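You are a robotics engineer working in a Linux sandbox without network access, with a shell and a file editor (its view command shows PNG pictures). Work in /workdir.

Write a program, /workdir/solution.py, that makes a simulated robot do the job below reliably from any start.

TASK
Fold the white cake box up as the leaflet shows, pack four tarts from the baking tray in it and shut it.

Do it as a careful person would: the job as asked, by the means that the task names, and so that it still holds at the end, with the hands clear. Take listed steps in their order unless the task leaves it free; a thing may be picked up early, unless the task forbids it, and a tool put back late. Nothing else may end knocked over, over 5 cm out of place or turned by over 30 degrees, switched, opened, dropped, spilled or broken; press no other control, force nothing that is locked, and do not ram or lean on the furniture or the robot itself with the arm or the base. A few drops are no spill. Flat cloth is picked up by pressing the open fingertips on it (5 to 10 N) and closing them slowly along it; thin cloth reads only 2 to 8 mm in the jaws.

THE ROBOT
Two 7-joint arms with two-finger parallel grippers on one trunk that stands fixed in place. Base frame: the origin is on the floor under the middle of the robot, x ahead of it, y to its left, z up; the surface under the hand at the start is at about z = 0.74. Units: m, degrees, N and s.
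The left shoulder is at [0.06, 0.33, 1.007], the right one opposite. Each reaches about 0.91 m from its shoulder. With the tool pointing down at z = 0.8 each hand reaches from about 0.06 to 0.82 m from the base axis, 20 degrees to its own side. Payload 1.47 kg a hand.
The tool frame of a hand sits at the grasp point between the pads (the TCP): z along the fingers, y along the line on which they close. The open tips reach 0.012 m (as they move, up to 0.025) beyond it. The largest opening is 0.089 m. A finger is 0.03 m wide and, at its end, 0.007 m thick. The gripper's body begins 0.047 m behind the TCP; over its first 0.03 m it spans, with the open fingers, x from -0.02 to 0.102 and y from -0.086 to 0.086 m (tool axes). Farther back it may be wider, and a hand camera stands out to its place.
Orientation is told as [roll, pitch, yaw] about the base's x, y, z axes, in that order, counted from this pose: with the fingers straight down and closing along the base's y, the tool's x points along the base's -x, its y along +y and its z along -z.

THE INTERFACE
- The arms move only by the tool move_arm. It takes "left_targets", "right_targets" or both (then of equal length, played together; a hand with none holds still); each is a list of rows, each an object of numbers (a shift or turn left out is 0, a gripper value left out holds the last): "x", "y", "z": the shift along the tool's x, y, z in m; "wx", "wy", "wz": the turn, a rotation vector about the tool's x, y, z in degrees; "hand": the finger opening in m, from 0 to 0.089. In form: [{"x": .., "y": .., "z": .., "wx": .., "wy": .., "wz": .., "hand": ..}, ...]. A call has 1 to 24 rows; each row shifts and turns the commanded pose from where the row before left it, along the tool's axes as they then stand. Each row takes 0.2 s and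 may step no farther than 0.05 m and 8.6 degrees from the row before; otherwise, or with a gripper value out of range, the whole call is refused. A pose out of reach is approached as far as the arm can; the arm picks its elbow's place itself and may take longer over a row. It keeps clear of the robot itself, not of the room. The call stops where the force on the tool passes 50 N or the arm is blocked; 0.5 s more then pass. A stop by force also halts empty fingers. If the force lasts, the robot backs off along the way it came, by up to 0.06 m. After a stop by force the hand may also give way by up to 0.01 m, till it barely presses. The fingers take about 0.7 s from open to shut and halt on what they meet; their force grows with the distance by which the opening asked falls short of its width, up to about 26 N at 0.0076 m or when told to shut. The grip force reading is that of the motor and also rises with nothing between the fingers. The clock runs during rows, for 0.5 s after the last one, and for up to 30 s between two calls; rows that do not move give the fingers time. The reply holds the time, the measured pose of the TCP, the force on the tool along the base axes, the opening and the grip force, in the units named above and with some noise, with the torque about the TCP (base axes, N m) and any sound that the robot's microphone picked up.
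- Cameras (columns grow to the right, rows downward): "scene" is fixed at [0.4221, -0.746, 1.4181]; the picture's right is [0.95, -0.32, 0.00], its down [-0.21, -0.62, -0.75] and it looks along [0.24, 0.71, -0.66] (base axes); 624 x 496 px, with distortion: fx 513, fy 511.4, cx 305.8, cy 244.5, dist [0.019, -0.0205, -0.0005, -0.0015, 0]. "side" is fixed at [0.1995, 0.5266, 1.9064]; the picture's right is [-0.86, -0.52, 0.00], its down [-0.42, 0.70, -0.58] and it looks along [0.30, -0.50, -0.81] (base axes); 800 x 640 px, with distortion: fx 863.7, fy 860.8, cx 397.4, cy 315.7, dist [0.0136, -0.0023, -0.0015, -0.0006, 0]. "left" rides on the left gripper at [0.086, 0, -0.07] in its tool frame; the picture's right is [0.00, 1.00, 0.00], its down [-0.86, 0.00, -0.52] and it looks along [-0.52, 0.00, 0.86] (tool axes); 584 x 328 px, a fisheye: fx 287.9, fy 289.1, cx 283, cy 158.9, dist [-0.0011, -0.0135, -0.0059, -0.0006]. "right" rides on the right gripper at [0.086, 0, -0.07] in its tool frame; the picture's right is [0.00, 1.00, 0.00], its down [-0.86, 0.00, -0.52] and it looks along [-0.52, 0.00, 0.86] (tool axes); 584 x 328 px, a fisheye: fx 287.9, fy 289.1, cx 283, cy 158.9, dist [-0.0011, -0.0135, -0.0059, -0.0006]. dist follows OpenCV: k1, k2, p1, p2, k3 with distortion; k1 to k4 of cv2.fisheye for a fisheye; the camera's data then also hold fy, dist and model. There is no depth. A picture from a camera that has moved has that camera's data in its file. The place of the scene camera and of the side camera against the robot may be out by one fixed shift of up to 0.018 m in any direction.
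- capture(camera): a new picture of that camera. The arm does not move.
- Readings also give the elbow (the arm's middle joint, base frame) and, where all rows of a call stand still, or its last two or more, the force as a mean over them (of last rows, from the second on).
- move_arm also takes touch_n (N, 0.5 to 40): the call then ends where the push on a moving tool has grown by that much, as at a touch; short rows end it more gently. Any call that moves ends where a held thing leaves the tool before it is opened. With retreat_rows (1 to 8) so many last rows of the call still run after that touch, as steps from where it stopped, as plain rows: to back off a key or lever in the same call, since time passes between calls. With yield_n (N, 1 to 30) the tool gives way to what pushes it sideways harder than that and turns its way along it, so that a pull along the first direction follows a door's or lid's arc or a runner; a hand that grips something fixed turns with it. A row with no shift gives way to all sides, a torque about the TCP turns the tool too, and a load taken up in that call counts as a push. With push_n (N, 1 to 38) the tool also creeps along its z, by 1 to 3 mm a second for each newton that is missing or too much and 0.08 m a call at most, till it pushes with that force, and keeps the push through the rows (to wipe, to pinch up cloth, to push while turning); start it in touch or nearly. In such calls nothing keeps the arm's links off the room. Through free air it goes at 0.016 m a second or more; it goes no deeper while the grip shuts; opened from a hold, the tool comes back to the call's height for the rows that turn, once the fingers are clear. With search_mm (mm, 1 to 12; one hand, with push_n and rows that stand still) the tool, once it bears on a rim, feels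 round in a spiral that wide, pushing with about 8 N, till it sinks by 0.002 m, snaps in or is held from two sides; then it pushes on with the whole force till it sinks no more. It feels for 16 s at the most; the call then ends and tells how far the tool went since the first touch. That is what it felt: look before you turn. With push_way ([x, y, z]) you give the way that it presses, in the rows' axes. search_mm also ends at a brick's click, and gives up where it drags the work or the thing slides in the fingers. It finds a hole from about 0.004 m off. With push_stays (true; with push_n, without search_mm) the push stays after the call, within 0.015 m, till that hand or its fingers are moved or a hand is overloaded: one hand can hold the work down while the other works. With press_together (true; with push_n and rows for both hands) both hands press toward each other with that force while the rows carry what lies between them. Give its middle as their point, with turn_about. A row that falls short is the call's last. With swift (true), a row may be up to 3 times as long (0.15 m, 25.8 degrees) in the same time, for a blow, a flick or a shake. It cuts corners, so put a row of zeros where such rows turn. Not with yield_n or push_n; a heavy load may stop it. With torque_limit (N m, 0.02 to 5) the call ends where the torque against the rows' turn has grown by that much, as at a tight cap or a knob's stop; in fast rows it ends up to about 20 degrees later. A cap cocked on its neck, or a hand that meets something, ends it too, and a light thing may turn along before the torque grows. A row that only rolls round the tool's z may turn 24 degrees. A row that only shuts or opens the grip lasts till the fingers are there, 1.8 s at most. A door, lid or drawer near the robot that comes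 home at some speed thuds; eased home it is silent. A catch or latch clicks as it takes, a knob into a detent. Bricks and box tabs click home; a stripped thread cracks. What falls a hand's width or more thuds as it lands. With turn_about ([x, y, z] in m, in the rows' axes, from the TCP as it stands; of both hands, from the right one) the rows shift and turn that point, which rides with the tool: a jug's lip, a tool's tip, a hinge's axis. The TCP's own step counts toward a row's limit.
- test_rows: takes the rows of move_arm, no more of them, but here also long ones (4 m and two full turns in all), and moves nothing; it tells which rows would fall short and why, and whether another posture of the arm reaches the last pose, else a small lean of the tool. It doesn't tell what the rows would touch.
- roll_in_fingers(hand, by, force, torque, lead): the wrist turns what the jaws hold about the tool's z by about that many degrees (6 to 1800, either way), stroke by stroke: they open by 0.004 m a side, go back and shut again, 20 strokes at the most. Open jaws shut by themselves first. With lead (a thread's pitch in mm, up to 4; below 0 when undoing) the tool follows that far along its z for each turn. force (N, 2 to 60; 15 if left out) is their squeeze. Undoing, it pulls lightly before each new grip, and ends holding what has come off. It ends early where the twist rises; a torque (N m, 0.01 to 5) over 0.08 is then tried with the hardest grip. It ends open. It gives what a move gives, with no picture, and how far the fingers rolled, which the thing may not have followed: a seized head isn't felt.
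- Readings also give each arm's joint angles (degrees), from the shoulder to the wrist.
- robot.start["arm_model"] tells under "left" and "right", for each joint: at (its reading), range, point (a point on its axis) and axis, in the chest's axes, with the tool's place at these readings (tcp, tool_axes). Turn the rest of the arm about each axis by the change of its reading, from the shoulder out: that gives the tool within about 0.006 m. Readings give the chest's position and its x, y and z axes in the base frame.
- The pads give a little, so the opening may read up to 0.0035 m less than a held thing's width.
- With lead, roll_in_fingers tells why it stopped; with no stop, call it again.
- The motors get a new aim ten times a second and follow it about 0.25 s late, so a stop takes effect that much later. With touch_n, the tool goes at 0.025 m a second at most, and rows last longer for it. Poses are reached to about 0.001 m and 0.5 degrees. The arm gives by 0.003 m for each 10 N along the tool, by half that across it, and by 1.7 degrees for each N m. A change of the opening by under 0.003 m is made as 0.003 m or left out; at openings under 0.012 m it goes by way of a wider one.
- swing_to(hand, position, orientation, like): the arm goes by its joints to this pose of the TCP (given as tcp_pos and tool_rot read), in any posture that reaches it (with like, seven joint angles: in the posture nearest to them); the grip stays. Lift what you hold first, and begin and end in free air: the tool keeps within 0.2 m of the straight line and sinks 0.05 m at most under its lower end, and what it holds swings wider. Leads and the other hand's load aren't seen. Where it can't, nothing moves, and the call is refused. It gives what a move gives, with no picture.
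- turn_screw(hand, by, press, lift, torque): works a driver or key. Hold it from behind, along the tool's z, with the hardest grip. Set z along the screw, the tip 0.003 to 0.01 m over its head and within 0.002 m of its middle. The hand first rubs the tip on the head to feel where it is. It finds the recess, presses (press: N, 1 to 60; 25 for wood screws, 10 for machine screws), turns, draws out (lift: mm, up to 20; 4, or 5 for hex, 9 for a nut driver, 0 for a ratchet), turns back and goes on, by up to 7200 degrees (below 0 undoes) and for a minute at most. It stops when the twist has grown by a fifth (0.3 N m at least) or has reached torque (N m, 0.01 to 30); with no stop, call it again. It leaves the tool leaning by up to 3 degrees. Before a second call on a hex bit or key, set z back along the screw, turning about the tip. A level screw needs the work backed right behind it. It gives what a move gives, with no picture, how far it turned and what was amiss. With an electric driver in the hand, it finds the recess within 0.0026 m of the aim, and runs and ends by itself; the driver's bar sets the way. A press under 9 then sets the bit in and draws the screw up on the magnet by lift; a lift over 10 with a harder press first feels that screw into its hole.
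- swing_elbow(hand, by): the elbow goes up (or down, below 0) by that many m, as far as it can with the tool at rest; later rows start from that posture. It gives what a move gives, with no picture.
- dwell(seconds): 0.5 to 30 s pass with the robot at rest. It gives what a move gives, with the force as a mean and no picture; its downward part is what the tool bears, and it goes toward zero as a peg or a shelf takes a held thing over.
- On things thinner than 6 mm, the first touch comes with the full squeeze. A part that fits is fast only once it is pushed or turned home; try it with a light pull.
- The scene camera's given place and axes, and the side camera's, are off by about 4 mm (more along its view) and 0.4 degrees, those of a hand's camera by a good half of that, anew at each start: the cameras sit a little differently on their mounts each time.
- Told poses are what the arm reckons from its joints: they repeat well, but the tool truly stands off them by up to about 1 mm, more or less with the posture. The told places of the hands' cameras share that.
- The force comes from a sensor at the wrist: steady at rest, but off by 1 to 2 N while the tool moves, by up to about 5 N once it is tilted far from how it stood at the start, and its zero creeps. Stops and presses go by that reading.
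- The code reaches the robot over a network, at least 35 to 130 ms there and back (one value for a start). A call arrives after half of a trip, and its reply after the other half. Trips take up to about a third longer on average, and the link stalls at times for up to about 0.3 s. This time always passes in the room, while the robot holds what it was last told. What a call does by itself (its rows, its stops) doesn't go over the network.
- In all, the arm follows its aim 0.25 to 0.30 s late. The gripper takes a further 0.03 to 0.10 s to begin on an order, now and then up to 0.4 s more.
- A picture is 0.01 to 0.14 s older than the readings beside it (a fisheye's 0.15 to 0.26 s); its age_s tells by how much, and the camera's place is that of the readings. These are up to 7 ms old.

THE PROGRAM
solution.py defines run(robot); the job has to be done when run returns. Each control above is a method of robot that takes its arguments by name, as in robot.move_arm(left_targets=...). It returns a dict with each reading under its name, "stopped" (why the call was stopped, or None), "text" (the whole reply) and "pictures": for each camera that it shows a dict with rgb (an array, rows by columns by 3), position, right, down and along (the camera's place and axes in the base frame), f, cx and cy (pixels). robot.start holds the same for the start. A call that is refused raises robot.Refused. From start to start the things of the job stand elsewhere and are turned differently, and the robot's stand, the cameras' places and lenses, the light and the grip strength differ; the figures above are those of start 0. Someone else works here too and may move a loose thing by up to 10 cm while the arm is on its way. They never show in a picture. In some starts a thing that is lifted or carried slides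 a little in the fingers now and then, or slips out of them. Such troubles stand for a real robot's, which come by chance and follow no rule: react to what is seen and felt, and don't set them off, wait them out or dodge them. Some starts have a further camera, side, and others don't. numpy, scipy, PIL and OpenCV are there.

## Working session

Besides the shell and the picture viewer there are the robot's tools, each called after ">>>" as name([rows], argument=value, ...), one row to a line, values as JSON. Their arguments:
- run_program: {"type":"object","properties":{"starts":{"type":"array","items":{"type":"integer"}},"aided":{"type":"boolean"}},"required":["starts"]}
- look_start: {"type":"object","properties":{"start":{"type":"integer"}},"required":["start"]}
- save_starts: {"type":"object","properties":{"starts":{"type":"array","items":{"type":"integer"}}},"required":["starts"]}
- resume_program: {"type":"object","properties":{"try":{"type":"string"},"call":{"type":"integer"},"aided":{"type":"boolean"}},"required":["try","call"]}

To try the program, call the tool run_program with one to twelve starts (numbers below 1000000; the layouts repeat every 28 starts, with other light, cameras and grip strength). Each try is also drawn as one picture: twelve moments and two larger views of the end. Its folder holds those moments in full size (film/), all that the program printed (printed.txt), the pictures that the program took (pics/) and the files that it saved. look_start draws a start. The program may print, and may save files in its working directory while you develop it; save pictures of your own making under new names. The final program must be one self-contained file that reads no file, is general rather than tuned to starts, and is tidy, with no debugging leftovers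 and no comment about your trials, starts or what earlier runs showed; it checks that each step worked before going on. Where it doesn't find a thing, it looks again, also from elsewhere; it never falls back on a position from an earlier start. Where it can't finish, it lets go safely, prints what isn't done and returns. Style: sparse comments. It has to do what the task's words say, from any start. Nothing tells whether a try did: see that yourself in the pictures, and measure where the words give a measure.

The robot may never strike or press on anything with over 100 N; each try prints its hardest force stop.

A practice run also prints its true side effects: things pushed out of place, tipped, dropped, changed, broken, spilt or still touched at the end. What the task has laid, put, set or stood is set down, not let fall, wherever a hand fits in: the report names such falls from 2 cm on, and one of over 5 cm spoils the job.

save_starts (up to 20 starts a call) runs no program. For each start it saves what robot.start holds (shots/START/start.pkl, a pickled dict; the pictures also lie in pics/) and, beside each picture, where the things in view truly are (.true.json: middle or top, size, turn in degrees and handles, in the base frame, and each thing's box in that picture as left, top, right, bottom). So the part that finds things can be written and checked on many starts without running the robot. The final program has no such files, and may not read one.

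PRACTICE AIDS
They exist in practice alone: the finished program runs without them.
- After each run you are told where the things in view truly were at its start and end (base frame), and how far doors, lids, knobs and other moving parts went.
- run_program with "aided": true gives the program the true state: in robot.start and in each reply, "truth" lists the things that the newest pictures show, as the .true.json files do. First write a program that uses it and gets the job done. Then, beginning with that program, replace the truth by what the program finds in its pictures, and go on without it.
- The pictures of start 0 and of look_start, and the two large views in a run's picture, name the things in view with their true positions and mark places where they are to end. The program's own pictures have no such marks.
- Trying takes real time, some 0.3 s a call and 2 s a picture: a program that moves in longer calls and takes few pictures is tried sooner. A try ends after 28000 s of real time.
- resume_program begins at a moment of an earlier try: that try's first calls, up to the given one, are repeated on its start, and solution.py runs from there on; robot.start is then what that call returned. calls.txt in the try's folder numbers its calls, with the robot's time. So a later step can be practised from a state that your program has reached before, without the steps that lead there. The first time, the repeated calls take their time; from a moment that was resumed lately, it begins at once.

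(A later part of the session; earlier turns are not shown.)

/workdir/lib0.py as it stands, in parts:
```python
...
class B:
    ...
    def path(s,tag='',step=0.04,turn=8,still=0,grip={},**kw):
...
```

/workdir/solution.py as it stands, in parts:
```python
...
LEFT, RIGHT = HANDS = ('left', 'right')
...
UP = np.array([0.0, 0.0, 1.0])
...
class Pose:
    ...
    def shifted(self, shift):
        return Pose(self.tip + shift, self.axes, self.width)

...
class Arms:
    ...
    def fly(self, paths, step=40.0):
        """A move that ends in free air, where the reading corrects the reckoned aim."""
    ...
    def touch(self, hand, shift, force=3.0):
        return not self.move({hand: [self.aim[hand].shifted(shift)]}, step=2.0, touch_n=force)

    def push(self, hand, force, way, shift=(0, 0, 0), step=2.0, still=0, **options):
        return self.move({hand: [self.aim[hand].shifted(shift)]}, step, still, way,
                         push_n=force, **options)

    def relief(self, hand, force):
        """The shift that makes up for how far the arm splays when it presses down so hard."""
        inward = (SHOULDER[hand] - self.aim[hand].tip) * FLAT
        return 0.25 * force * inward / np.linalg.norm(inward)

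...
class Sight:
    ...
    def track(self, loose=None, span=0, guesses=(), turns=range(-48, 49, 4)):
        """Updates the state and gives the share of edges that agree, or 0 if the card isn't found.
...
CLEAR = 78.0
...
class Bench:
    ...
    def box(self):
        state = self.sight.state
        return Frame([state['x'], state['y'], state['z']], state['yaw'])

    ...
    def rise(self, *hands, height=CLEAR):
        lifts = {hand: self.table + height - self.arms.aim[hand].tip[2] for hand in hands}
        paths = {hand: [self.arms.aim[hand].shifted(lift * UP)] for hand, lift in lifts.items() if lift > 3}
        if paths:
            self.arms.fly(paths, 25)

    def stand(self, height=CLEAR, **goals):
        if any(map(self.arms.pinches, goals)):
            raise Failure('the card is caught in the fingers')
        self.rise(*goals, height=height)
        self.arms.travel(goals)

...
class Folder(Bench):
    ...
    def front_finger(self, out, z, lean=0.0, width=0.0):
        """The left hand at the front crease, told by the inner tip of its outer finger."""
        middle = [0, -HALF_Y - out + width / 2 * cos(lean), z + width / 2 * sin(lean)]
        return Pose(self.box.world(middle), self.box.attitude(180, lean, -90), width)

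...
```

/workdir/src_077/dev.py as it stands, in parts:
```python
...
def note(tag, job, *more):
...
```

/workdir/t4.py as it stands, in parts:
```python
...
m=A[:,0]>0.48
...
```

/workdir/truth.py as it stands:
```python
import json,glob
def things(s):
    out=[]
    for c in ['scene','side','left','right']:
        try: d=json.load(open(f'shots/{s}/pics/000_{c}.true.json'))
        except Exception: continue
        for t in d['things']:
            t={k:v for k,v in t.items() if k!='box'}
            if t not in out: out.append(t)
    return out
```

```bash
cd /workdir && python3 - <<'EOF'
import sys; sys.path.insert(0,'/workdir')
from truth import things
import glob,numpy as np,collections
V=collections.defaultdict(lambda:collections.defaultdict(list)); n=0
for s in sorted(int(d.split('/')[1]) for d in glob.glob('shots/*')):
    T=things(s); b=[t for t in T if t['name']=='white cake box']
    if not b: print('none',s); continue
    n+=1
    V[s%28][(*b[0]['centre'][:2],b[0]['yaw'])].append(s)
    if b[0]['centre'][1]>0.03: print(s,b[0]['centre'],b[0]['yaw'])
print(n,[len(V[k]) for k in range(28)],sum(len(v) for v in V.values())); print(dict(V[11]))
EOF
for f in runs/0[67]*/log.txt runs/057*/log.txt; do echo -n "$(basename $(dirname $f)):$(grep -o ' wt=[0-9]*' $f | tail -1) "; done; echo
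cat > last4.py <<'EOF'
import sys,glob,cv2,numpy as np
ims=[]
for r in sys.argv[1:]:
  for d in sorted(glob.glob(f'runs/{r}*')):
    P=sorted(glob.glob(d+'/pics/*.png'))[4:]
    solo=[a for a,b in zip(P,P[1:]) if 'left' in a and 'left' in b]
    im=cv2.imread(solo[-1])[:260,110:450].copy(); cv2.putText(im,d[9:],(5,15),0,0.5,(0,0,255)); ims.append(im)
while len(ims)%4: ims.append(ims[0]*0)
cv2.imwrite('v/m.png',np.vstack([np.hstack(ims[i:i+4]) for i in range(0,len(ims),4)]))
EOF
python3 last4.py 077
```

```text
39 [0.691, 0.198, 0.735] 10.0
123 [0.691, 0.198, 0.732] 10.0
1047 [0.691, 0.198, 0.732] 10.0
188 [1, 1, 2, 1, 1, 1, 1, 1, 1, 3, 1, 3, 1, 1, 1, 1, 1, 2, 1, 1, 1, 1, 1, 1, 1, 1, 1, 1] 34
{(0.667, -0.175, -170.0): [11, 67, 95, 1019, 1103], (0.691, 0.198, 10.0): [39, 123, 1047], (0.667, -0.176, -170.0): [1075, 1131]}
060_start3013: wt=90 060_start3014: wt=90 060_start3015: wt=84 060_start3016: wt=88 060_start3017: wt=90 060_start3018: wt=87 060_start3019: wt=89 060_start3020: wt=88 060_start3021: wt=87 060_start3022: wt=89 060_start3023: wt=90 060_start39: 061_start3016: wt=88 064_start4030: wt=86 064_start4031: wt=89 064_start4032: wt=87 065_start4030: wt=24 066_start4030: wt=38 067_start4032: wt=37 068_start4030: wt=30 069_start4032: wt=28 070_start4030: 071_start1000: wt=89 071_start1001: wt=85 071_start1003: wt=90 071_start1005: wt=89 071_start1006: wt=89 071_start1007: wt=90 071_start1008: wt=90 072_start1001: wt=89 072_start1002: wt=95 072_start1004: wt=90 072_start1007: wt=88 072_start1024: wt=85 072_start1026: wt=90 075_start5023: wt=90 076_start1067: wt=86 076_start1085: wt=83 057_start2014: wt=90 057_start2015: wt=90 057_start2016: wt=86 057_start2017: wt=89 057_start2018: wt=89 057_start2019: wt=89 057_start2020: wt=89 057_start2021: wt=89 057_start2022: wt=90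 057_start2023: wt=87 057_start2024: wt=88 057_start33: wt=90 
```

View /workdir/v/m.png

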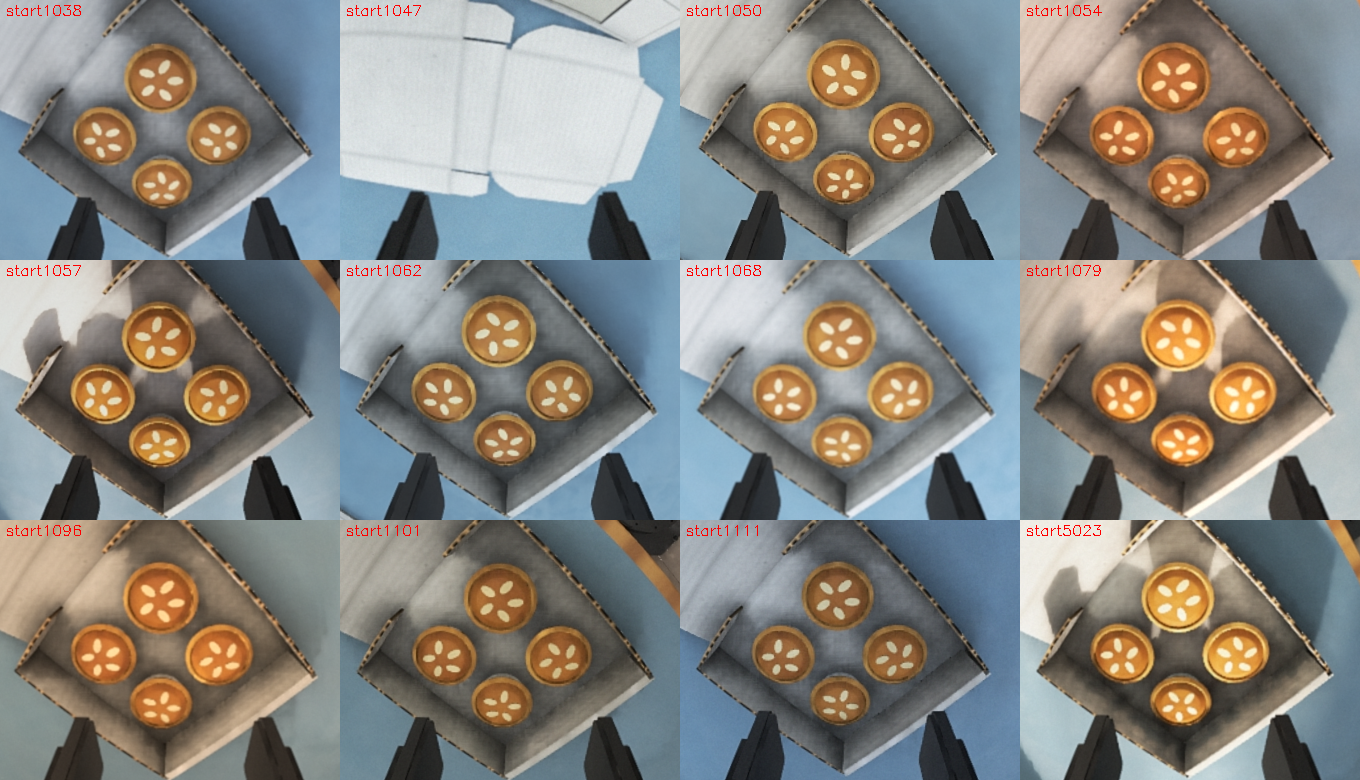

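```bash
cd /workdir && ./mk "until=back wall"
```

```text
(no output)
```

>>> run_program(starts=[1111,1085,1050], aided=true)

```text
start 1111: the program ran to its end; ended at 323 s after 208 calls; force stops 0; side effects: none; picture: runs/078_start1111/film.png
truly, at the start (base frame, m): white cake box middle [0.661, -0.205, 0.737], turned 176.0 degrees; tart middle [0.635, 0.276, 0.752], turned -144.0 degrees; white cake box inside top [0.661, -0.207, 0.738], turned 176.0 degrees; tart middle [0.572, 0.212, 0.752], turned -104.0 degrees; tart middle [0.636, 0.149, 0.752], turned 176.0 degrees; tart middle [0.699, 0.214, 0.752], turned 136.0 degrees; white cake box right side middle [0.558, -0.198, 0.737], turned to 0.0 degrees (shut 90.0, open 0.0); white cake box right back ear middle [0.551, -0.305, 0.737], turned to 0.0 degrees (shut 90.0, open 0.0); white cake box right front ear middle [0.566, -0.088, 0.737], turned to -0.0 degrees (shut 90.0, open 0.0); baking tray middle [0.635, 0.213, 0.739], turned 136.0 degrees; white cake box back wall middle [0.654, -0.313, 0.737], turned to -0.0 degrees (shut 90.0, open 0.0); white cake box front wall middle [0.668, -0.097, 0.737], turned to -0.0 degrees (shut 90.0, open 0.0); white cake box wall top middle [0.67, -0.072, 0.737], turned to -0.0 degrees (shut 90.0, open 0.0); white cake box right lid wing middle [0.553, -0.412, 0.737], turned to 0.0 degrees (shut 90.0, open 0.0); white cake box inner wall middle [0.672, -0.048, 0.737], turned to 0.0 degrees (shut 90.0, open 0.0); white cake box left side middle [0.764, -0.212, 0.737], turned to 0.0 degrees (shut 90.0, open 0.0)
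truly, at the end (base frame, m): white cake box middle [0.486, -0.172, 0.737], turned 180.0 degrees; tart middle [0.635, 0.276, 0.752], turned -144.0 degrees; white cake box inside top [0.486, -0.174, 0.738], turned 180.0 degrees; tart middle [0.572, 0.212, 0.752], turned -104.0 degrees; tart middle [0.636, 0.149, 0.752], turned 176.0 degrees; tart middle [0.699, 0.214, 0.752], turned 136.0 degrees; white cake box wall top middle [0.487, -0.088, 0.78], turned to 89.0 degrees (shut 90.0, open 0.0); white cake box inner wall middle [0.487, -0.092, 0.759], turned to 90.1 degrees (shut 90.0, open 0.0); white cake box front wall middle [0.487, -0.085, 0.759], turned to 89.3 degrees (shut 90.0, open 0.0); white cake box left front ear middle [0.541, -0.089, 0.759], turned to 89.5 degrees (shut 90.0, open 0.0); white cake box right front ear middle [0.432, -0.088, 0.759], turned to 89.5 degrees (shut 90.0, open 0.0); white cake box left back ear middle [0.543, -0.257, 0.759], turned to 87.3 degrees (shut 90.0, open 0.0); white cake box right back ear middle [0.428, -0.256, 0.759], turned to 88.1 degrees (shut 90.0, open 0.0); white cake box back wall middle [0.485, -0.28, 0.737], turned to -0.1 degrees (shut 90.0, open 0.0); white cake box left side middle [0.568, -0.173, 0.759], turned to 89.1 degrees (shut 90.0, open 0.0); white cake box right side middle [0.404, -0.171, 0.759], turned to 89.1 degrees (shut 90.0, open 0.0)
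truly, parts that move: white cake box right side turns from 90 (shut) to 0 (open) degrees: 0 at the start, 0 to 137.6 on the way, 89.1 at the end; white cake box right back ear turns from 90 (shut) to 0 (open) degrees: 0 at the start, -6.2 to 170.5 on the way, 88.1 at the end; white cake box right front ear turns from 90 (shut) to 0 (open) degrees: -0 at the start, -6.2 to 145.4 on the way, 89.5 at the end; white cake box back wall turns from 90 (shut) to 0 (open) degrees: -0 at the start, -2 to 0.1 on the way, -0.1 at the end; white cake box front wall turns from 90 (shut) to 0 (open) degrees: -0 at the start, -0 to 90.6 on the way, 89.3 at the end; white cake box wall top turns from 90 (shut) to 0 (open) degrees: -0 at the start, -0 to 98.5 on the way, 89 at the end; white cake box right lid wing turns from 90 (shut) to 0 (open) degrees: 0 at the start, 0 to 0 on the way, 0 at the end; white cake box inner wall turns from 90 (shut) to 0 (open) degrees: 0 at the start, 0 to 108.3 on the way, 90.1 at the end

start 1085: the program ran to its end; ended at 403 s after 249 calls; force stops 0; side effects: none; picture: runs/078_start1085/film.png
truly, at the start (base frame, m): white cake box middle [0.653, -0.21, 0.743], turned 52.0 degrees; tart middle [0.705, 0.224, 0.758], turned 169.0 degrees; white cake box inside top [0.651, -0.209, 0.744], turned 52.0 degrees; tart middle [0.687, 0.136, 0.758], turned -151.0 degrees; tart middle [0.599, 0.153, 0.758], turned -71.0 degrees; tart middle [0.616, 0.242, 0.758], turned -111.0 degrees; baking tray middle [0.652, 0.189, 0.745], turned 169.0 degrees; white cake box left lid wing middle [0.426, -0.152, 0.743], turned to 0.0 degrees (shut 90.0, open 0.0); white cake box lid flap middle [0.409, -0.019, 0.743], turned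 to 0.0 degrees (shut 90.0, open 0.0); white cake box lid middle [0.486, -0.08, 0.743], turned to 0.0 degrees (shut 90.0, open 0.0); white cake box right lid wing middle [0.542, -0.004, 0.743], turned to 0.0 degrees (shut 90.0, open 0.0); white cake box left back ear middle [0.505, -0.225, 0.743], turned to 0.0 degrees (shut 90.0, open 0.0); yellow napkin middle [0.662, 0.437, 0.757], its own corners [[0.544, 0.478, 0.746], [0.584, 0.392, 0.742], [0.722, 0.343, 0.744], [0.691, 0.496, 0.746]], 33% lying open; white cake box back wall middle [0.568, -0.143, 0.743], turned to -0.0 degrees (shut 90.0, open 0.0); white cake box right back ear middle [0.632, -0.063, 0.743], turned to 0.0 degrees (shut 90.0, open 0.0); white cake box left side middle [0.589, -0.291, 0.743], turned to 0.0 degrees (shut 90.0, open 0.0)
truly, at the end (base frame, m): white cake box middle [0.487, -0.173, 0.743], turned 179.0 degrees; tart middle [0.705, 0.224, 0.758], turned 169.0 degrees; white cake box inside top [0.487, -0.174, 0.745], turned 179.0 degrees; tart middle [0.687, 0.136, 0.758], turned -151.0 degrees; tart middle [0.599, 0.153, 0.758], turned -71.0 degrees; tart middle [0.616, 0.242, 0.758], turned -111.0 degrees; white cake box wall top middle [0.489, -0.089, 0.786], turned to 86.6 degrees (shut 90.0, open 0.0); white cake box inner wall middle [0.488, -0.093, 0.765], turned to 92.5 degrees (shut 90.0, open 0.0); white cake box front wall middle [0.489, -0.086, 0.765], turned to 89.3 degrees (shut 90.0, open 0.0); white cake box left front ear middle [0.543, -0.09, 0.765], turned to 89.5 degrees (shut 90.0, open 0.0); white cake box right front ear middle [0.434, -0.088, 0.765], turned to 89.5 degrees (shut 90.0, open 0.0); white cake box left back ear middle [0.542, -0.258, 0.765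], turned to 88.1 degrees (shut 90.0, open 0.0); white cake box right back ear middle [0.427, -0.255, 0.765], turned to 88.2 degrees (shut 90.0, open 0.0); white cake box back wall middle [0.484, -0.281, 0.743], turned to -0.1 degrees (shut 90.0, open 0.0); white cake box left side middle [0.568, -0.175, 0.765], turned to 89.0 degrees (shut 90.0, open 0.0); white cake box right side middle [0.405, -0.171, 0.765], turned to 89.0 degrees (shut 90.0, open 0.0)
truly, parts that move: white cake box left lid wing turns from 90 (shut) to 0 (open) degrees: 0 at the start, 0 to 0 on the way, 0 at the end; white cake box lid flap turns from 90 (shut) to 0 (open) degrees: 0 at the start, 0 to 0 on the way, 0 at the end; white cake box lid turns from 90 (shut) to 0 (open) degrees: 0 at the start, -0.1 to 0 on the way, 0 at the end; white cake box right lid wing turns from 90 (shut) to 0 (open) degrees: 0 at the start, 0 to 0 on the way, 0 at the end; white cake box left back ear turns from 90 (shut) to 0 (open) degrees: 0 at the start, -1.4 to 170.4 on the way, 88.1 at the end; white cake box back wall turns from 90 (shut) to 0 (open) degrees: -0 at the start, -2.2 to 2.4 on the way, -0.1 at the end; white cake box right back ear turns from 90 (shut) to 0 (open) degrees: 0 at the start, -4.1 to 170.5 on the way, 88.2 at the end; white cake box left side turns from 90 (shut) to 0 (open) degrees: 0 at the start, 0 to 135.1 on the way, 89 at the end

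start 1050: the program ran to its end; ended at 327 s after 208 calls; force stops 0; side effects: none; picture: runs/078_start1050/film.png
truly, at the start (base frame, m): white cake box middle [0.576, -0.234, 0.746], turned 161.0 degrees; tart middle [0.739, 0.122, 0.761], turned 52.0 degrees; white cake box inside top [0.575, -0.236, 0.747], turned 161.0 degrees; tart middle [0.655, 0.088, 0.761], turned 12.0 degrees; tart middle [0.704, 0.205, 0.761], turned -28.0 degrees; tart middle [0.621, 0.171, 0.761], turned -68.0 degrees; white cake box right side middle [0.478, -0.201, 0.746], turned to 0.0 degrees (shut 90.0, open 0.0); white cake box right back ear middle [0.443, -0.302, 0.746], turned to 0.0 degrees (shut 90.0, open 0.0); white cake box right front ear middle [0.514, -0.096, 0.746], turned to -0.0 degrees (shut 90.0, open 0.0); white cake box back wall middle [0.54, -0.336, 0.746], turned to -0.0 degrees (shut 90.0, open 0.0); white cake box front wall middle [0.611, -0.131, 0.746], turned to -0.0 degrees (shut 90.0, open 0.0); white cake box right lid wing middle [0.418, -0.406, 0.746], turned to 0.0 degrees (shut 90.0, open 0.0); white cake box wall top middle [0.619, -0.108, 0.746], turned to -0.0 degrees (shut 90.0, open 0.0); white cake box inner wall middle [0.627, -0.085, 0.746], turned to 0.0 degrees (shut 90.0, open 0.0); white cake box lid middle [0.507, -0.434, 0.746], turned to 0.0 degrees (shut 90.0, open 0.0); yellow napkin middle [0.67, 0.418, 0.76], its own corners [[0.56, 0.475, 0.748], [0.587, 0.384, 0.745], [0.716, 0.316, 0.747], [0.708, 0.472, 0.749]], 33% lying open
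truly, at the end (base frame, m): white cake box middle [0.482, -0.168, 0.746], turned 179.0 degrees; tart middle [0.739, 0.122, 0.761], turned 52.0 degrees; white cake box inside top [0.482, -0.17, 0.747], turned 179.0 degrees; tart middle [0.655, 0.088, 0.761], turned 12.0 degrees; tart middle [0.704, 0.205, 0.761], turned -28.0 degrees; tart middle [0.621, 0.171, 0.761], turned -68.0 degrees; white cake box wall top middle [0.483, -0.085, 0.789], turned to 81.8 degrees (shut 90.0, open 0.0); white cake box inner wall middle [0.483, -0.088, 0.768], turned to 97.1 degrees (shut 90.0, open 0.0); white cake box front wall middle [0.483, -0.081, 0.767], turned to 89.4 degrees (shut 90.0, open 0.0); white cake box left front ear middle [0.538, -0.085, 0.768], turned to 89.5 degrees (shut 90.0, open 0.0); white cake box right front ear middle [0.428, -0.084, 0.768], turned to 89.5 degrees (shut 90.0, open 0.0); white cake box left back ear middle [0.539, -0.253, 0.768], turned to 87.4 degrees (shut 90.0, open 0.0); white cake box right back ear middle [0.423, -0.251, 0.768], turned to 88.4 degrees (shut 90.0, open 0.0); white cake box back wall middle [0.481, -0.276, 0.746], turned to -0.1 degrees (shut 90.0, open 0.0); white cake box left side middle [0.564, -0.169, 0.767], turned to 88.8 degrees (shut 90.0, open 0.0); white cake box right side middle [0.4, -0.167, 0.767], turned to 88.8 degrees (shut 90.0, open 0.0)
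truly, parts that move: white cake box right side turns from 90 (shut) to 0 (open) degrees: 0 at the start, 0 to 137.2 on the way, 88.8 at the end; white cake box right back ear turns from 90 (shut) to 0 (open) degrees: 0 at the start, -5.2 to 171 on the way, 88.4 at the end; white cake box right front ear turns from 90 (shut) to 0 (open) degrees: -0 at the start, -5.3 to 144.9 on the way, 89.5 at the end; white cake box back wall turns from 90 (shut) to 0 (open) degrees: -0 at the start, -2.1 to 0.6 on the way, -0.1 at the end; white cake box front wall turns from 90 (shut) to 0 (open) degrees: -0 at the start, -0 to 90.6 on the way, 89.4 at the end; white cake box right lid wing turns from 90 (shut) to 0 (open) degrees: 0 at the start, 0 to 0 on the way, 0 at the end; white cake box wall top turns from 90 (shut) to 0 (open) degrees: -0 at the start, -0 to 81.8 on the way, 81.8 at the end; white cake box inner wall turns from 90 (shut) to 0 (open) degrees: 0 at the start, 0 to 109.2 on the way, 97.1 at the end
```

```bash
cd /workdir && ./mk final; for d in runs/078* runs/076_start1085; do echo "## $d"; sed -n '/roll the front/,/fold up the back/p' $d/log.txt | tail -22 | cut -c1-170; done
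```

```text
## runs/078_start1050
175   fit q0.90 (485,-171,179) err(-0.9,-0.5,0.5,0.2) fw~52/50 wt~39/36 iw~27/31 rs~92/92 rfe~91/88 ls~92/92 lfe~91
177 pinch L(-35,-108,43)F(-0,-1,1)w37.2 box(-1,-0,0) fw=61 iw=36 wt=46 
178 pinch L(-35,-88,47)F(-0,-0,-0)w37.2 box(-1,-0,0) fw=74 
179 pinch L(-35,-75,48)F(0,-2,-0)w37.5 box(-1,1,0) fw=86 iw=33 wt=39 
180 pinch L(-35,-71,43)F(0,-0,1)w37.2 box(-1,1,0) fw=89 iw=41 wt=51 
181 pinch L(-35,-70,34)F(-0,0,2)w37.2 box(-1,1,0) iw=52 wt=65 
182 pinch L(-36,-71,22)F(-0,-1,4)w32.8 box(-1,1,0) iw=68 wt=68 
184 freed R(-1,86,79)F(-0,0,-0)w88.8 box(-1,1,0) lbe=88 ls=88 rbe=88 rs=88 
185 pinch L(-36,-77,10)F(-0,-1,4)w25.5 box(-1,1,0) fw=91 iw=78 wt=81 
186 pinch box(0,-0,0) iw=86 wt=78 
187 pinch L(-35,-80,12)F(0,0,0)w17.1 box(0,-0,0) fw=89 iw=92 wt=76 
188 pinch L(-35,-83,14)F(0,0,0)w14.8 box(-1,-2,0) iw=98 wt=73 
189 pinch box(0,-2,0) iw=104 wt=70 
190 shut box(0,1,0) iw=109 
193 bear R(66,-84,49)F(-1,-1,13) box(-1,1,0) 
   ! 194 heard: click, click
194 opened box(-1,1,0) iw=98 wt=81 
200   fit q0.95 (486,-171,179) err(0.2,1.3,0.5,0.1) fw~90/89 wt~86/81 iw~93/98 rs~89/89
203 press L(0,-82,46)F(2,-0,29) R(2,110,78)F(-1,0,0) box(0,1,0) fw=91 
208   fit q0.93 (481,-170,179) err(-0.9,-1.5,0.5,-0.4) ls~88/89
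208 locked L(-6,-81,110)F(-0,-0,0) R(-2,111,110)F(-0,-0,-0) box(-1,-2,-0)  2
== 208 326s fold up the back wall
## runs/078_start1085
217 pinch L(-35,-88,47)F(-2,-1,0)w37.3 box(-1,-1,-0) fw=73 
218 pinch L(-35,-75,48)F(-1,-3,-0)w37.5 box(-1,-1,-0) fw=87 iw=33 wt=38 
219 pinch L(-35,-70,43)F(-0,-1,2)w37.5 box(-1,-1,-0) fw=90 iw=40 lbe=93 wt=50 
220 pinch L(-35,-69,34)F(-0,-1,2)w37.5 box(-1,-1,-0) iw=50 wt=64 
   ! 221 stopped in row 4 (left hand): the held thing left the tool
222 pinch L(-36,-72,23)F(-1,-2,4)w32.4 box(-1,-1,-0) iw=66 wt=69 
224 freed R(-1,86,78)F(0,0,-0)w88.8 box(-1,-0,-0) lbe=88 ls=88 rbe=88 rs=88 
   ! 225 stopped in row 4 (left hand): the held thing left the tool
226 pinch L(-35,-77,8)F(-0,-1,0)w26.5 box(-1,1,-0) fw=88 iw=89 wt=73 
227 pinch L(-35,-79,10)F(-0,-1,0)w19.7 box(-1,-0,-0,2) bw=2 fw=91 iw=103 lfe=92 rfe=92 wt=64 
228 pinch L(-35,-80,13)F(-0,-0,0)w15.1 box(0,-0,-0,3) iw=106 lfe=90 rfe=90 wt=66 
229 pinch box(0,-1,-0) bw=-0 iw=109 
230 pinch L(-35,-84,13)F(-1,-1,-0)w9.2 box(0,-1,-0,7) bw=-2 iw=111 wt=69 
231 shut box(0,-0,-0) 
234 bear L(-35,-84,8)F(2,0,-7)w9.2 R(66,-83,49)F(1,2,19) box(-1,-0,-0,2) bw=0 
   ! 235 heard: click, click
235 opened L(-35,-84,11)F(-0,-1,-0)w30.0 box(-1,-0,-0) iw=99 wt=80 
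241   fit q0.96 (490,-177,179) err(-0.2,-0.7,-0.4,-0.6) fw~90/89 wt~86/80 iw~93/99 rs~91/89
244 press L(-0,-82,45)F(2,-1,29) R(2,109,78)F(0,0,-1) box(-0,0,-1) iw=92 wt=87 
249   fit q0.96 (486,-173,179) err(-1.1,-0.2,-0.4,0.1)
249 locked L(-4,-78,110)F(-0,-1,0) R(-2,113,110)F(-0,0,-0) box(-1,-0,0)  2
== 249 403s fold up the back wall
## runs/078_start1111
176 pinch L(-35,-108,42)F(-1,-0,2)w37.2 box(-0,-0,-0) fw=59 iw=17 wt=64 
177 pinch L(-35,-88,47)F(0,-0,2)w37.2 box(-0,-0,-0) fw=73 
178 pinch L(-35,-75,48)F(-0,-2,1)w37.2 box(-0,-0,-0) fw=87 wt=52 
179 pinch L(-35,-70,43)F(-0,-1,2)w37.2 box(-0,-0,-0) fw=89 iw=18 wt=68 
180 pinch L(-35,-69,34)F(-0,-0,2)w36.8 box(-0,-0,-0) iw=27 wt=85 
181 pinch L(-35,-71,22)F(-0,0,5)w32.3 box(-0,-0,-0) iw=34 wt=98 
183 freed R(1,88,78)F(0,-0,-0)w88.8 box(-0,-0,-0) lbe=88 rbe=88 
   ! 184 stopped in row 4 (left hand): the held thing left the tool
185 pinch L(-36,-76,13)F(2,-2,8)w26.0 box(-0,1,-0) iw=56 
186 pinch L(-36,-77,13)F(-0,1,3)w24.4 box(-0,-0,-0) iw=65 rs=90 wt=92 
187 pinch L(-36,-80,13)F(-0,0,3)w18.3 box(-0,-0,-0) iw=82 ls=88 wt=83 
188 pinch box(-0,-1,-0) iw=102 rs=88 wt=71 
189 pinch L(-36,-84,14)F(0,0,0)w12.0 box(-0,-2,-0,2) iw=105 
190 shut box(-0,1,-0) iw=108 
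193 bear R(66,-83,49)F(-0,1,16) box(-0,1,-0) 
   ! 194 heard: click, click
194 opened box(-0,1,-0) iw=95 wt=84 
200   fit q0.90 (489,-177,180) err(-2.4,0.1,-0.0,-0.7) fw~92/89 wt~86/84 iw~93/95 rbe~85/88 ls~88/89 lfe~88/90
203 press L(-0,-82,45)F(1,-0,30) R(-1,109,77)F(0,-0,-0) box(-2,0,-1) iw=90 wt=89 
208   fit q0.95 (485,-172,180) err(-0.8,-0.4,-0.0,0.3)
208 locked L(-3,-77,110)F(-0,-0,0) R(-4,114,109)F(0,-0,-0) box(-1,-0,0)  2
== 208 322s fold up the back wall
## runs/076_start1085
349 pinch L(-35,-88,47)F(-1,-1,0)w37.3 box(-1,-1,-0) fw=74 
350 pinch L(-35,-76,49)F(-1,-3,-1)w37.5 box(-1,-1,-0) fw=86 iw=32 wt=39 
351 pinch L(-34,-70,44)F(0,-1,1)w37.3 box(-1,-1,-0) fw=90 iw=39 wt=50 
352 pinch L(-35,-69,34)F(1,-0,2)w37.3 box(-1,-1,-0) iw=50 wt=65 
353 pinch L(-37,-72,23)F(-1,-1,5)w32.1 box(-1,-1,-0) iw=67 wt=68 
355 freed R(-2,88,78)F(1,-0,-0)w88.8 box(-1,-1,-0) ls=88 rs=88 wt=70 
356 pinch L(-36,-78,10)F(-1,-0,2)w25.7 box(-1,0,-0) iw=75 wt=84 
357 pinch L(-35,-80,10)F(-0,-1,0)w20.8 box(0,-1,-0) iw=91 wt=74 
358 pinch box(0,0,-0) iw=96 
359 pinch L(-35,-82,14)F(-0,-0,-1)w13.5 box(0,-2,-0) iw=101 wt=72 
360 pinch box(0,-3,-0,2) iw=105 
361 shut box(0,0,-0) iw=109 
364 bear R(66,-84,49)F(1,0,16) box(0,0,-0) 
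   ! 365 heard: click, click
365 opened box(0,0,-0) iw=99 wt=80 
369 BLIND
374   fit q1.00 (487,-171,180) err(0.5,0.3,-0.3,-0.6) fw~88/89 wt~86/80 iw~93/99 rs~89/89
380 press L(0,-82,45)F(2,-2,30) R(2,110,79)F(1,-0,-1) box(1,0,-1) iw=94 wt=85 
383 BLIND
388   fit q1.00 (482,-167,180) err(0.3,0.2,-0.3,0.0)
391 locked L(-4,-77,110)F(-0,-1,-0) R(-3,114,110)F(1,-0,-1) box(0,0,0)  2
== 391 937s fold up the back wall
```

```bash
cd /workdir && cat > pr.sh <<'EOF'
./mk "from=$1:back wall" >/dev/null; cat >> solution.py <<EOP

def steps_of(job):
    def go():
        arms = job.arms
        for x, out, lean, force in $2:
            f = lambda z: job.front_finger(out, z, lean).shifted(x * job.box.axes[:, 0])
            job.stand(left=f(CLEAR)); job.sight.track()
            arms.fly({LEFT: [f(CLEAR), f(52)]}, 20)
            arms.touch(LEFT, -12 * UP)
            arms.push(LEFT, force, -UP, arms.relief(LEFT, force), 1, still=6)
            note('press', job, x, out, lean, SPY.T['wall top']['now'])
            job.rise(LEFT); note('up', job, SPY.T['wall top']['now'])
    return [('fold up the back wall', go)]
EOP
EOF
bash pr.sh 078_start1050 "((0,-3,0,30),(0,-5,0,30),(0,-7,0,30),(0,-9,0,30),(46,-7,0,30),(-46,-7,0,30))"
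```

```text
(no output)
```

>>> resume_program(try="078_start1050", call=208, aided=true)

```text
start 1050: the program ran to its end; ended at 392 s after 49 calls; force stops 0; side effects: none; picture: runs/079_start1050/film.png
truly, at the start (base frame, m): white cake box middle [0.576, -0.234, 0.746], turned 161.0 degrees; tart middle [0.739, 0.122, 0.761], turned 52.0 degrees; white cake box inside top [0.575, -0.236, 0.747], turned 161.0 degrees; tart middle [0.655, 0.088, 0.761], turned 12.0 degrees; tart middle [0.704, 0.205, 0.761], turned -28.0 degrees; tart middle [0.621, 0.171, 0.761], turned -68.0 degrees; white cake box right side middle [0.478, -0.201, 0.746], turned to 0.0 degrees (shut 90.0, open 0.0); white cake box right back ear middle [0.443, -0.302, 0.746], turned to 0.0 degrees (shut 90.0, open 0.0); white cake box right front ear middle [0.514, -0.096, 0.746], turned to -0.0 degrees (shut 90.0, open 0.0); white cake box back wall middle [0.54, -0.336, 0.746], turned to -0.0 degrees (shut 90.0, open 0.0); white cake box front wall middle [0.611, -0.131, 0.746], turned to -0.0 degrees (shut 90.0, open 0.0); white cake box right lid wing middle [0.418, -0.406, 0.746], turned to 0.0 degrees (shut 90.0, open 0.0); white cake box wall top middle [0.619, -0.108, 0.746], turned to -0.0 degrees (shut 90.0, open 0.0); white cake box inner wall middle [0.627, -0.085, 0.746], turned to 0.0 degrees (shut 90.0, open 0.0); white cake box lid middle [0.507, -0.434, 0.746], turned to 0.0 degrees (shut 90.0, open 0.0); yellow napkin middle [0.67, 0.418, 0.76], its own corners [[0.56, 0.475, 0.748], [0.587, 0.384, 0.745], [0.716, 0.316, 0.747], [0.708, 0.472, 0.749]], 33% lying open
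truly, at the end (base frame, m): white cake box middle [0.453, -0.141, 0.746], turned -179.0 degrees; tart middle [0.739, 0.122, 0.761], turned 52.0 degrees; white cake box inside top [0.453, -0.143, 0.747], turned -179.0 degrees; tart middle [0.655, 0.088, 0.761], turned 12.0 degrees; tart middle [0.704, 0.205, 0.761], turned -28.0 degrees; tart middle [0.621, 0.171, 0.761], turned -68.0 degrees; white cake box wall top middle [0.452, -0.057, 0.789], turned to 93.5 degrees (shut 90.0, open 0.0); white cake box left front ear middle [0.506, -0.057, 0.767], turned to 89.5 degrees (shut 90.0, open 0.0); white cake box inner wall middle [0.452, -0.061, 0.767], turned to 85.5 degrees (shut 90.0, open 0.0); white cake box front wall middle [0.452, -0.054, 0.767], turned to 89.3 degrees (shut 90.0, open 0.0); white cake box left side middle [0.535, -0.14, 0.767], turned to 89.7 degrees (shut 90.0, open 0.0); white cake box left back ear middle [0.512, -0.224, 0.767], turned to 87.4 degrees (shut 90.0, open 0.0); white cake box right front ear middle [0.398, -0.058, 0.767], turned to 89.5 degrees (shut 90.0, open 0.0); white cake box back wall middle [0.455, -0.249, 0.746], turned to -0.1 degrees (shut 90.0, open 0.0); white cake box right back ear middle [0.397, -0.226, 0.767], turned to 88.4 degrees (shut 90.0, open 0.0); white cake box lid middle [0.457, -0.352, 0.746], turned to 0.1 degrees (shut 90.0, open 0.0)
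truly, parts that move: white cake box right side turns from 90 (shut) to 0 (open) degrees: 0 at the start, 0 to 137.2 on the way, 89.7 at the end; white cake box right back ear turns from 90 (shut) to 0 (open) degrees: 0 at the start, -5.2 to 171 on the way, 88.4 at the end; white cake box right front ear turns from 90 (shut) to 0 (open) degrees: -0 at the start, -5.3 to 144.9 on the way, 89.5 at the end; white cake box back wall turns from 90 (shut) to 0 (open) degrees: -0 at the start, -2.1 to 0.6 on the way, -0.1 at the end; white cake box front wall turns from 90 (shut) to 0 (open) degrees: -0 at the start, -0 to 90.6 on the way, 89.3 at the end; white cake box right lid wing turns from 90 (shut) to 0 (open) degrees: 0 at the start, 0 to 0 on the way, 0 at the end; white cake box wall top turns from 90 (shut) to 0 (open) degrees: -0 at the start, -0 to 93.9 on the way, 93.5 at the end; white cake box inner wall turns from 90 (shut) to 0 (open) degrees: 0 at the start, 0 to 109.2 on the way, 85.5 at the end
```

```bash
cd /workdir && ./L | cut -c1-170; ./mk final
```

```text
#### 079_start1050 12:19:19 calls 257
== 209 328s fold up the back wall
212   fit q0.96 (482,-169,179) err(0.2,-0.6,0.5,-0.4) fw~90/89 wt~86/82 iw~93/97 rs~89/89 rfe~89/90 rbe~88/88 ls~90/89 lfe~89/90 lbe~89/87
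215 press L(-1,-82,46)F(2,-1,30) R(-1,112,110)F(-0,-0,-0) box(0,-1,-0) fw=91 iw=94 lbe=87 lfe=90 ls=89 rbe=88 rfe=90 rs=89 wt=85  0 -3 0 85.4
217 up L(-0,-82,78)F(0,0,0) box(5,-5,1)  85.5
220   fit q0.86 (476,-165,180) err(-1.3,-0.7,0.5,-0.1)
223 press L(-1,-80,45)F(2,-1,29) box(-1,-1,-0) iw=90 wt=89  0 -5 0 89.2
225 up L(-1,-80,78)F(0,-0,0) box(3,-5,-0)  89.2
228   fit q0.95 (472,-160,180) err(-1.4,-0.4,0.5,-0.4)
231 press L(-0,-78,45)F(2,-2,31) box(-1,-0,-0) iw=87 wt=92  0 -7 0 91.8
233 up L(-1,-78,79)F(0,0,0) box(5,-6,-0)  92.2
236   fit q0.89 (466,-155,181) err(-1.3,-0.8,0.5,-0.7) wt~86/92 iw~93/87
239 press L(-0,-76,43)F(2,-1,30) box(-1,0,-1) wt=94  0 -9 0 93.7
241 up L(-1,-76,79)F(0,0,0) box(4,-6,0)  92.9
244   fit q0.95 (462,-150,181) err(0.2,-1.0,0.5,0.5) wt~86/93 iw~93/86
247 press L(46,-78,44)F(1,-0,29) box(0,0,0)  46 -7 0 93.8
249 up L(45,-77,78)F(0,-0,0) box(4,-6,0) iw=86  93.4
252   fit q0.95 (457,-145,181) err(-0.8,-1.4,0.5,0.3) wt~86/93 iw~93/86
255 press L(-46,-79,45)F(2,-2,31) box(-1,-0,0)  -46 -7 0 93.9
257 up L(-46,-79,78)F(0,0,0) box(4,-4,0)  93.5
DONE 392s
```

```bash
cd /workdir && grep -n "finger(-3" -B25 -A25 src/f_fold.py | head -150; diff solution.py final_077.py && echo same; cat mk
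```

```text
214-        self.rise(LEFT)
215-        arms.fly({RIGHT: path[::-1]}, 25)
216-
217-    def find_front(self):
218-        """Finds out what has become of the front wall, and raises it if it has dropped."""
219-        sight = self.sight
220-        sight.expect({**SPRUNG_FRONT, **dict.fromkeys(FRONT_CORNERS, 72)}, 8)
221-        self.locate({'front': (0, 92)}, [DROPPED_FRONT, {'inner': 57}, LOCKED_FRONT])
222-        seen = {name: sight.state[name] for name in LOCKED_FRONT}
223-        sight.expect(seen if seen['front'] < 80 else LOCKED_FRONT)
224-        if seen['front'] < 30:
225-            self.raise_front()
226-
227-    def lock_front(self):
228-        arms, finger = self.arms, self.front_finger
229-        if self.front_moved:
230-            self.find_front()
231-        self.place_blank(3)
232-        self.approach(lambda: {LEFT: finger(100, 105, 20), RIGHT: self.over_box(88, CLEAR, 90).opened(WIDE)})
233-        if self.sight.state['front'] < 80:
234-            self.front_moved, arms.clicks = True, 0
235-            self.roll_front()
236-            self.squeeze_front()
237-            self.sink_tabs()
238-        for force in (30, 33, 36):
239:            self.stand(left=finger(-3, CLEAR))
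240-            self.check_folds(['front'], 89, 80, 92)
241:            arms.fly({LEFT: [finger(-3, CLEAR), finger(-3, 52)]}, 20)
242-            arms.touch(LEFT, -12 * UP)
243-            arms.push(LEFT, force, -UP, arms.relief(LEFT, force), 1, still=6)
244-            note('press', self)
245-            self.rise(LEFT)
246-            if arms.clicks >= 2:
247-                break
248-            arms.fly({LEFT: [finger(11, CLEAR, 0, 30)]})
249-            self.check_folds(['front'], 89, 80, 92)
250-            self.pinch(LEFT, finger(11, 8, 0, 30), 10)
251-            arms.move({LEFT: [finger(11, 8, 0, 30)]}, still=1)
252-        self.rise(*HANDS, height=110)
253-        self.check_folds(['front'], 89, 84, 92)
254-        note('locked', self, arms.clicks)
255-        if arms.clicks < 2:
256-            raise Failure('the tabs did not click home')
257-        self.sight.expect({'front': 89.5}, 0.5)
258-
259-    def fold_back(self):
260-        """Takes the tray by its front wall, slides it to the packing place and tips it onto its back wall."""
261-        arms = self.arms
262-
263-        def grip(frame, z=14):
264-            return Pose(frame.world([0, -EAR_Y, z]), frame.attitude(180))
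265-
266-        self.stand(left=self.parked(LEFT))
same
#!/usr/bin/env python3
"""mk [final] | [from=RUN:step-words[:k]] [until=words] [trouble=n]"""
import sys,glob,pickle,re,py_compile,os
os.chdir('/workdir')
a=dict(x.split('=') if '=' in x else (x,1) for x in sys.argv[1:])
s='\n\n\n'.join(open(f).read().strip('\n') for f in sorted(glob.glob('src/[a-z]_*.py')))+'\n'
if 'final' in a:
    s=re.sub(r'(?m)^ *note(_\w+)?\(.*\n','',s)
else:
    R=None
    if 'from' in a:
        run,words,*k=a['from'].split(':'); d=glob.glob(f'runs/{run}*')[0]
        R=[x for x in pickle.load(open(d+'/steps.pkl','rb')) if words in x[1]][int(k[0]) if k else 0]; print(d[5:],R[0])
    s+=f"\n\nRESUME = {R!r}\nUNTIL = {a.get('until')!r}\nMAX_TROUBLE = {a.get('trouble',99)}\n"+open('src/dev.py').read()
open('solution.py','w').write(s); py_compile.compile('solution.py',doraise=True)
```

```bash
cd /workdir && grep -n "def front_finger" -A14 src/f_fold.py; sed -i 's/self.stand(left=finger(-3, CLEAR))/self.stand(left=finger(-5, CLEAR))/; s/\[finger(-3, CLEAR), finger(-3, 52)\]/[finger(-5, CLEAR), finger(-5, 52)]/' src/f_fold.py && ./mk final && diff solution.py final_077.py
```

```text
93:    def front_finger(self, out, z, lean=0.0, width=0.0):
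94-        """The left hand at the front crease, told by the inner tip of its outer finger."""
95-        middle = [0, -HALF_Y - out + width / 2 * cos(lean), z + width / 2 * sin(lean)]
96-        return Pose(self.box.world(middle), self.box.attitude(180, lean, -90), width)
97-
98-    def crease_front(self):
99-        """Tips the blank onto its front wall, which then stands clear of the table."""
100-        arms = self.arms
101-
102-        def grip(z):
103-            return Pose(self.box.world([HALF_X + z * sin(17), -45, z]), self.box.attitude(90, 17, 0), 36)
104-
105-        self.place_blank(3)
106-        self.stand(left=self.parked(LEFT))
107-        self.approach(lambda: {RIGHT: grip(110)})
1046c1046
<             self.stand(left=finger(-5, CLEAR))
---
>             self.stand(left=finger(-3, CLEAR))
1048c1048
<             arms.fly({LEFT: [finger(-5, CLEAR), finger(-5, 52)]}, 20)
---
>             arms.fly({LEFT: [finger(-3, CLEAR), finger(-3, 52)]}, 20)
```

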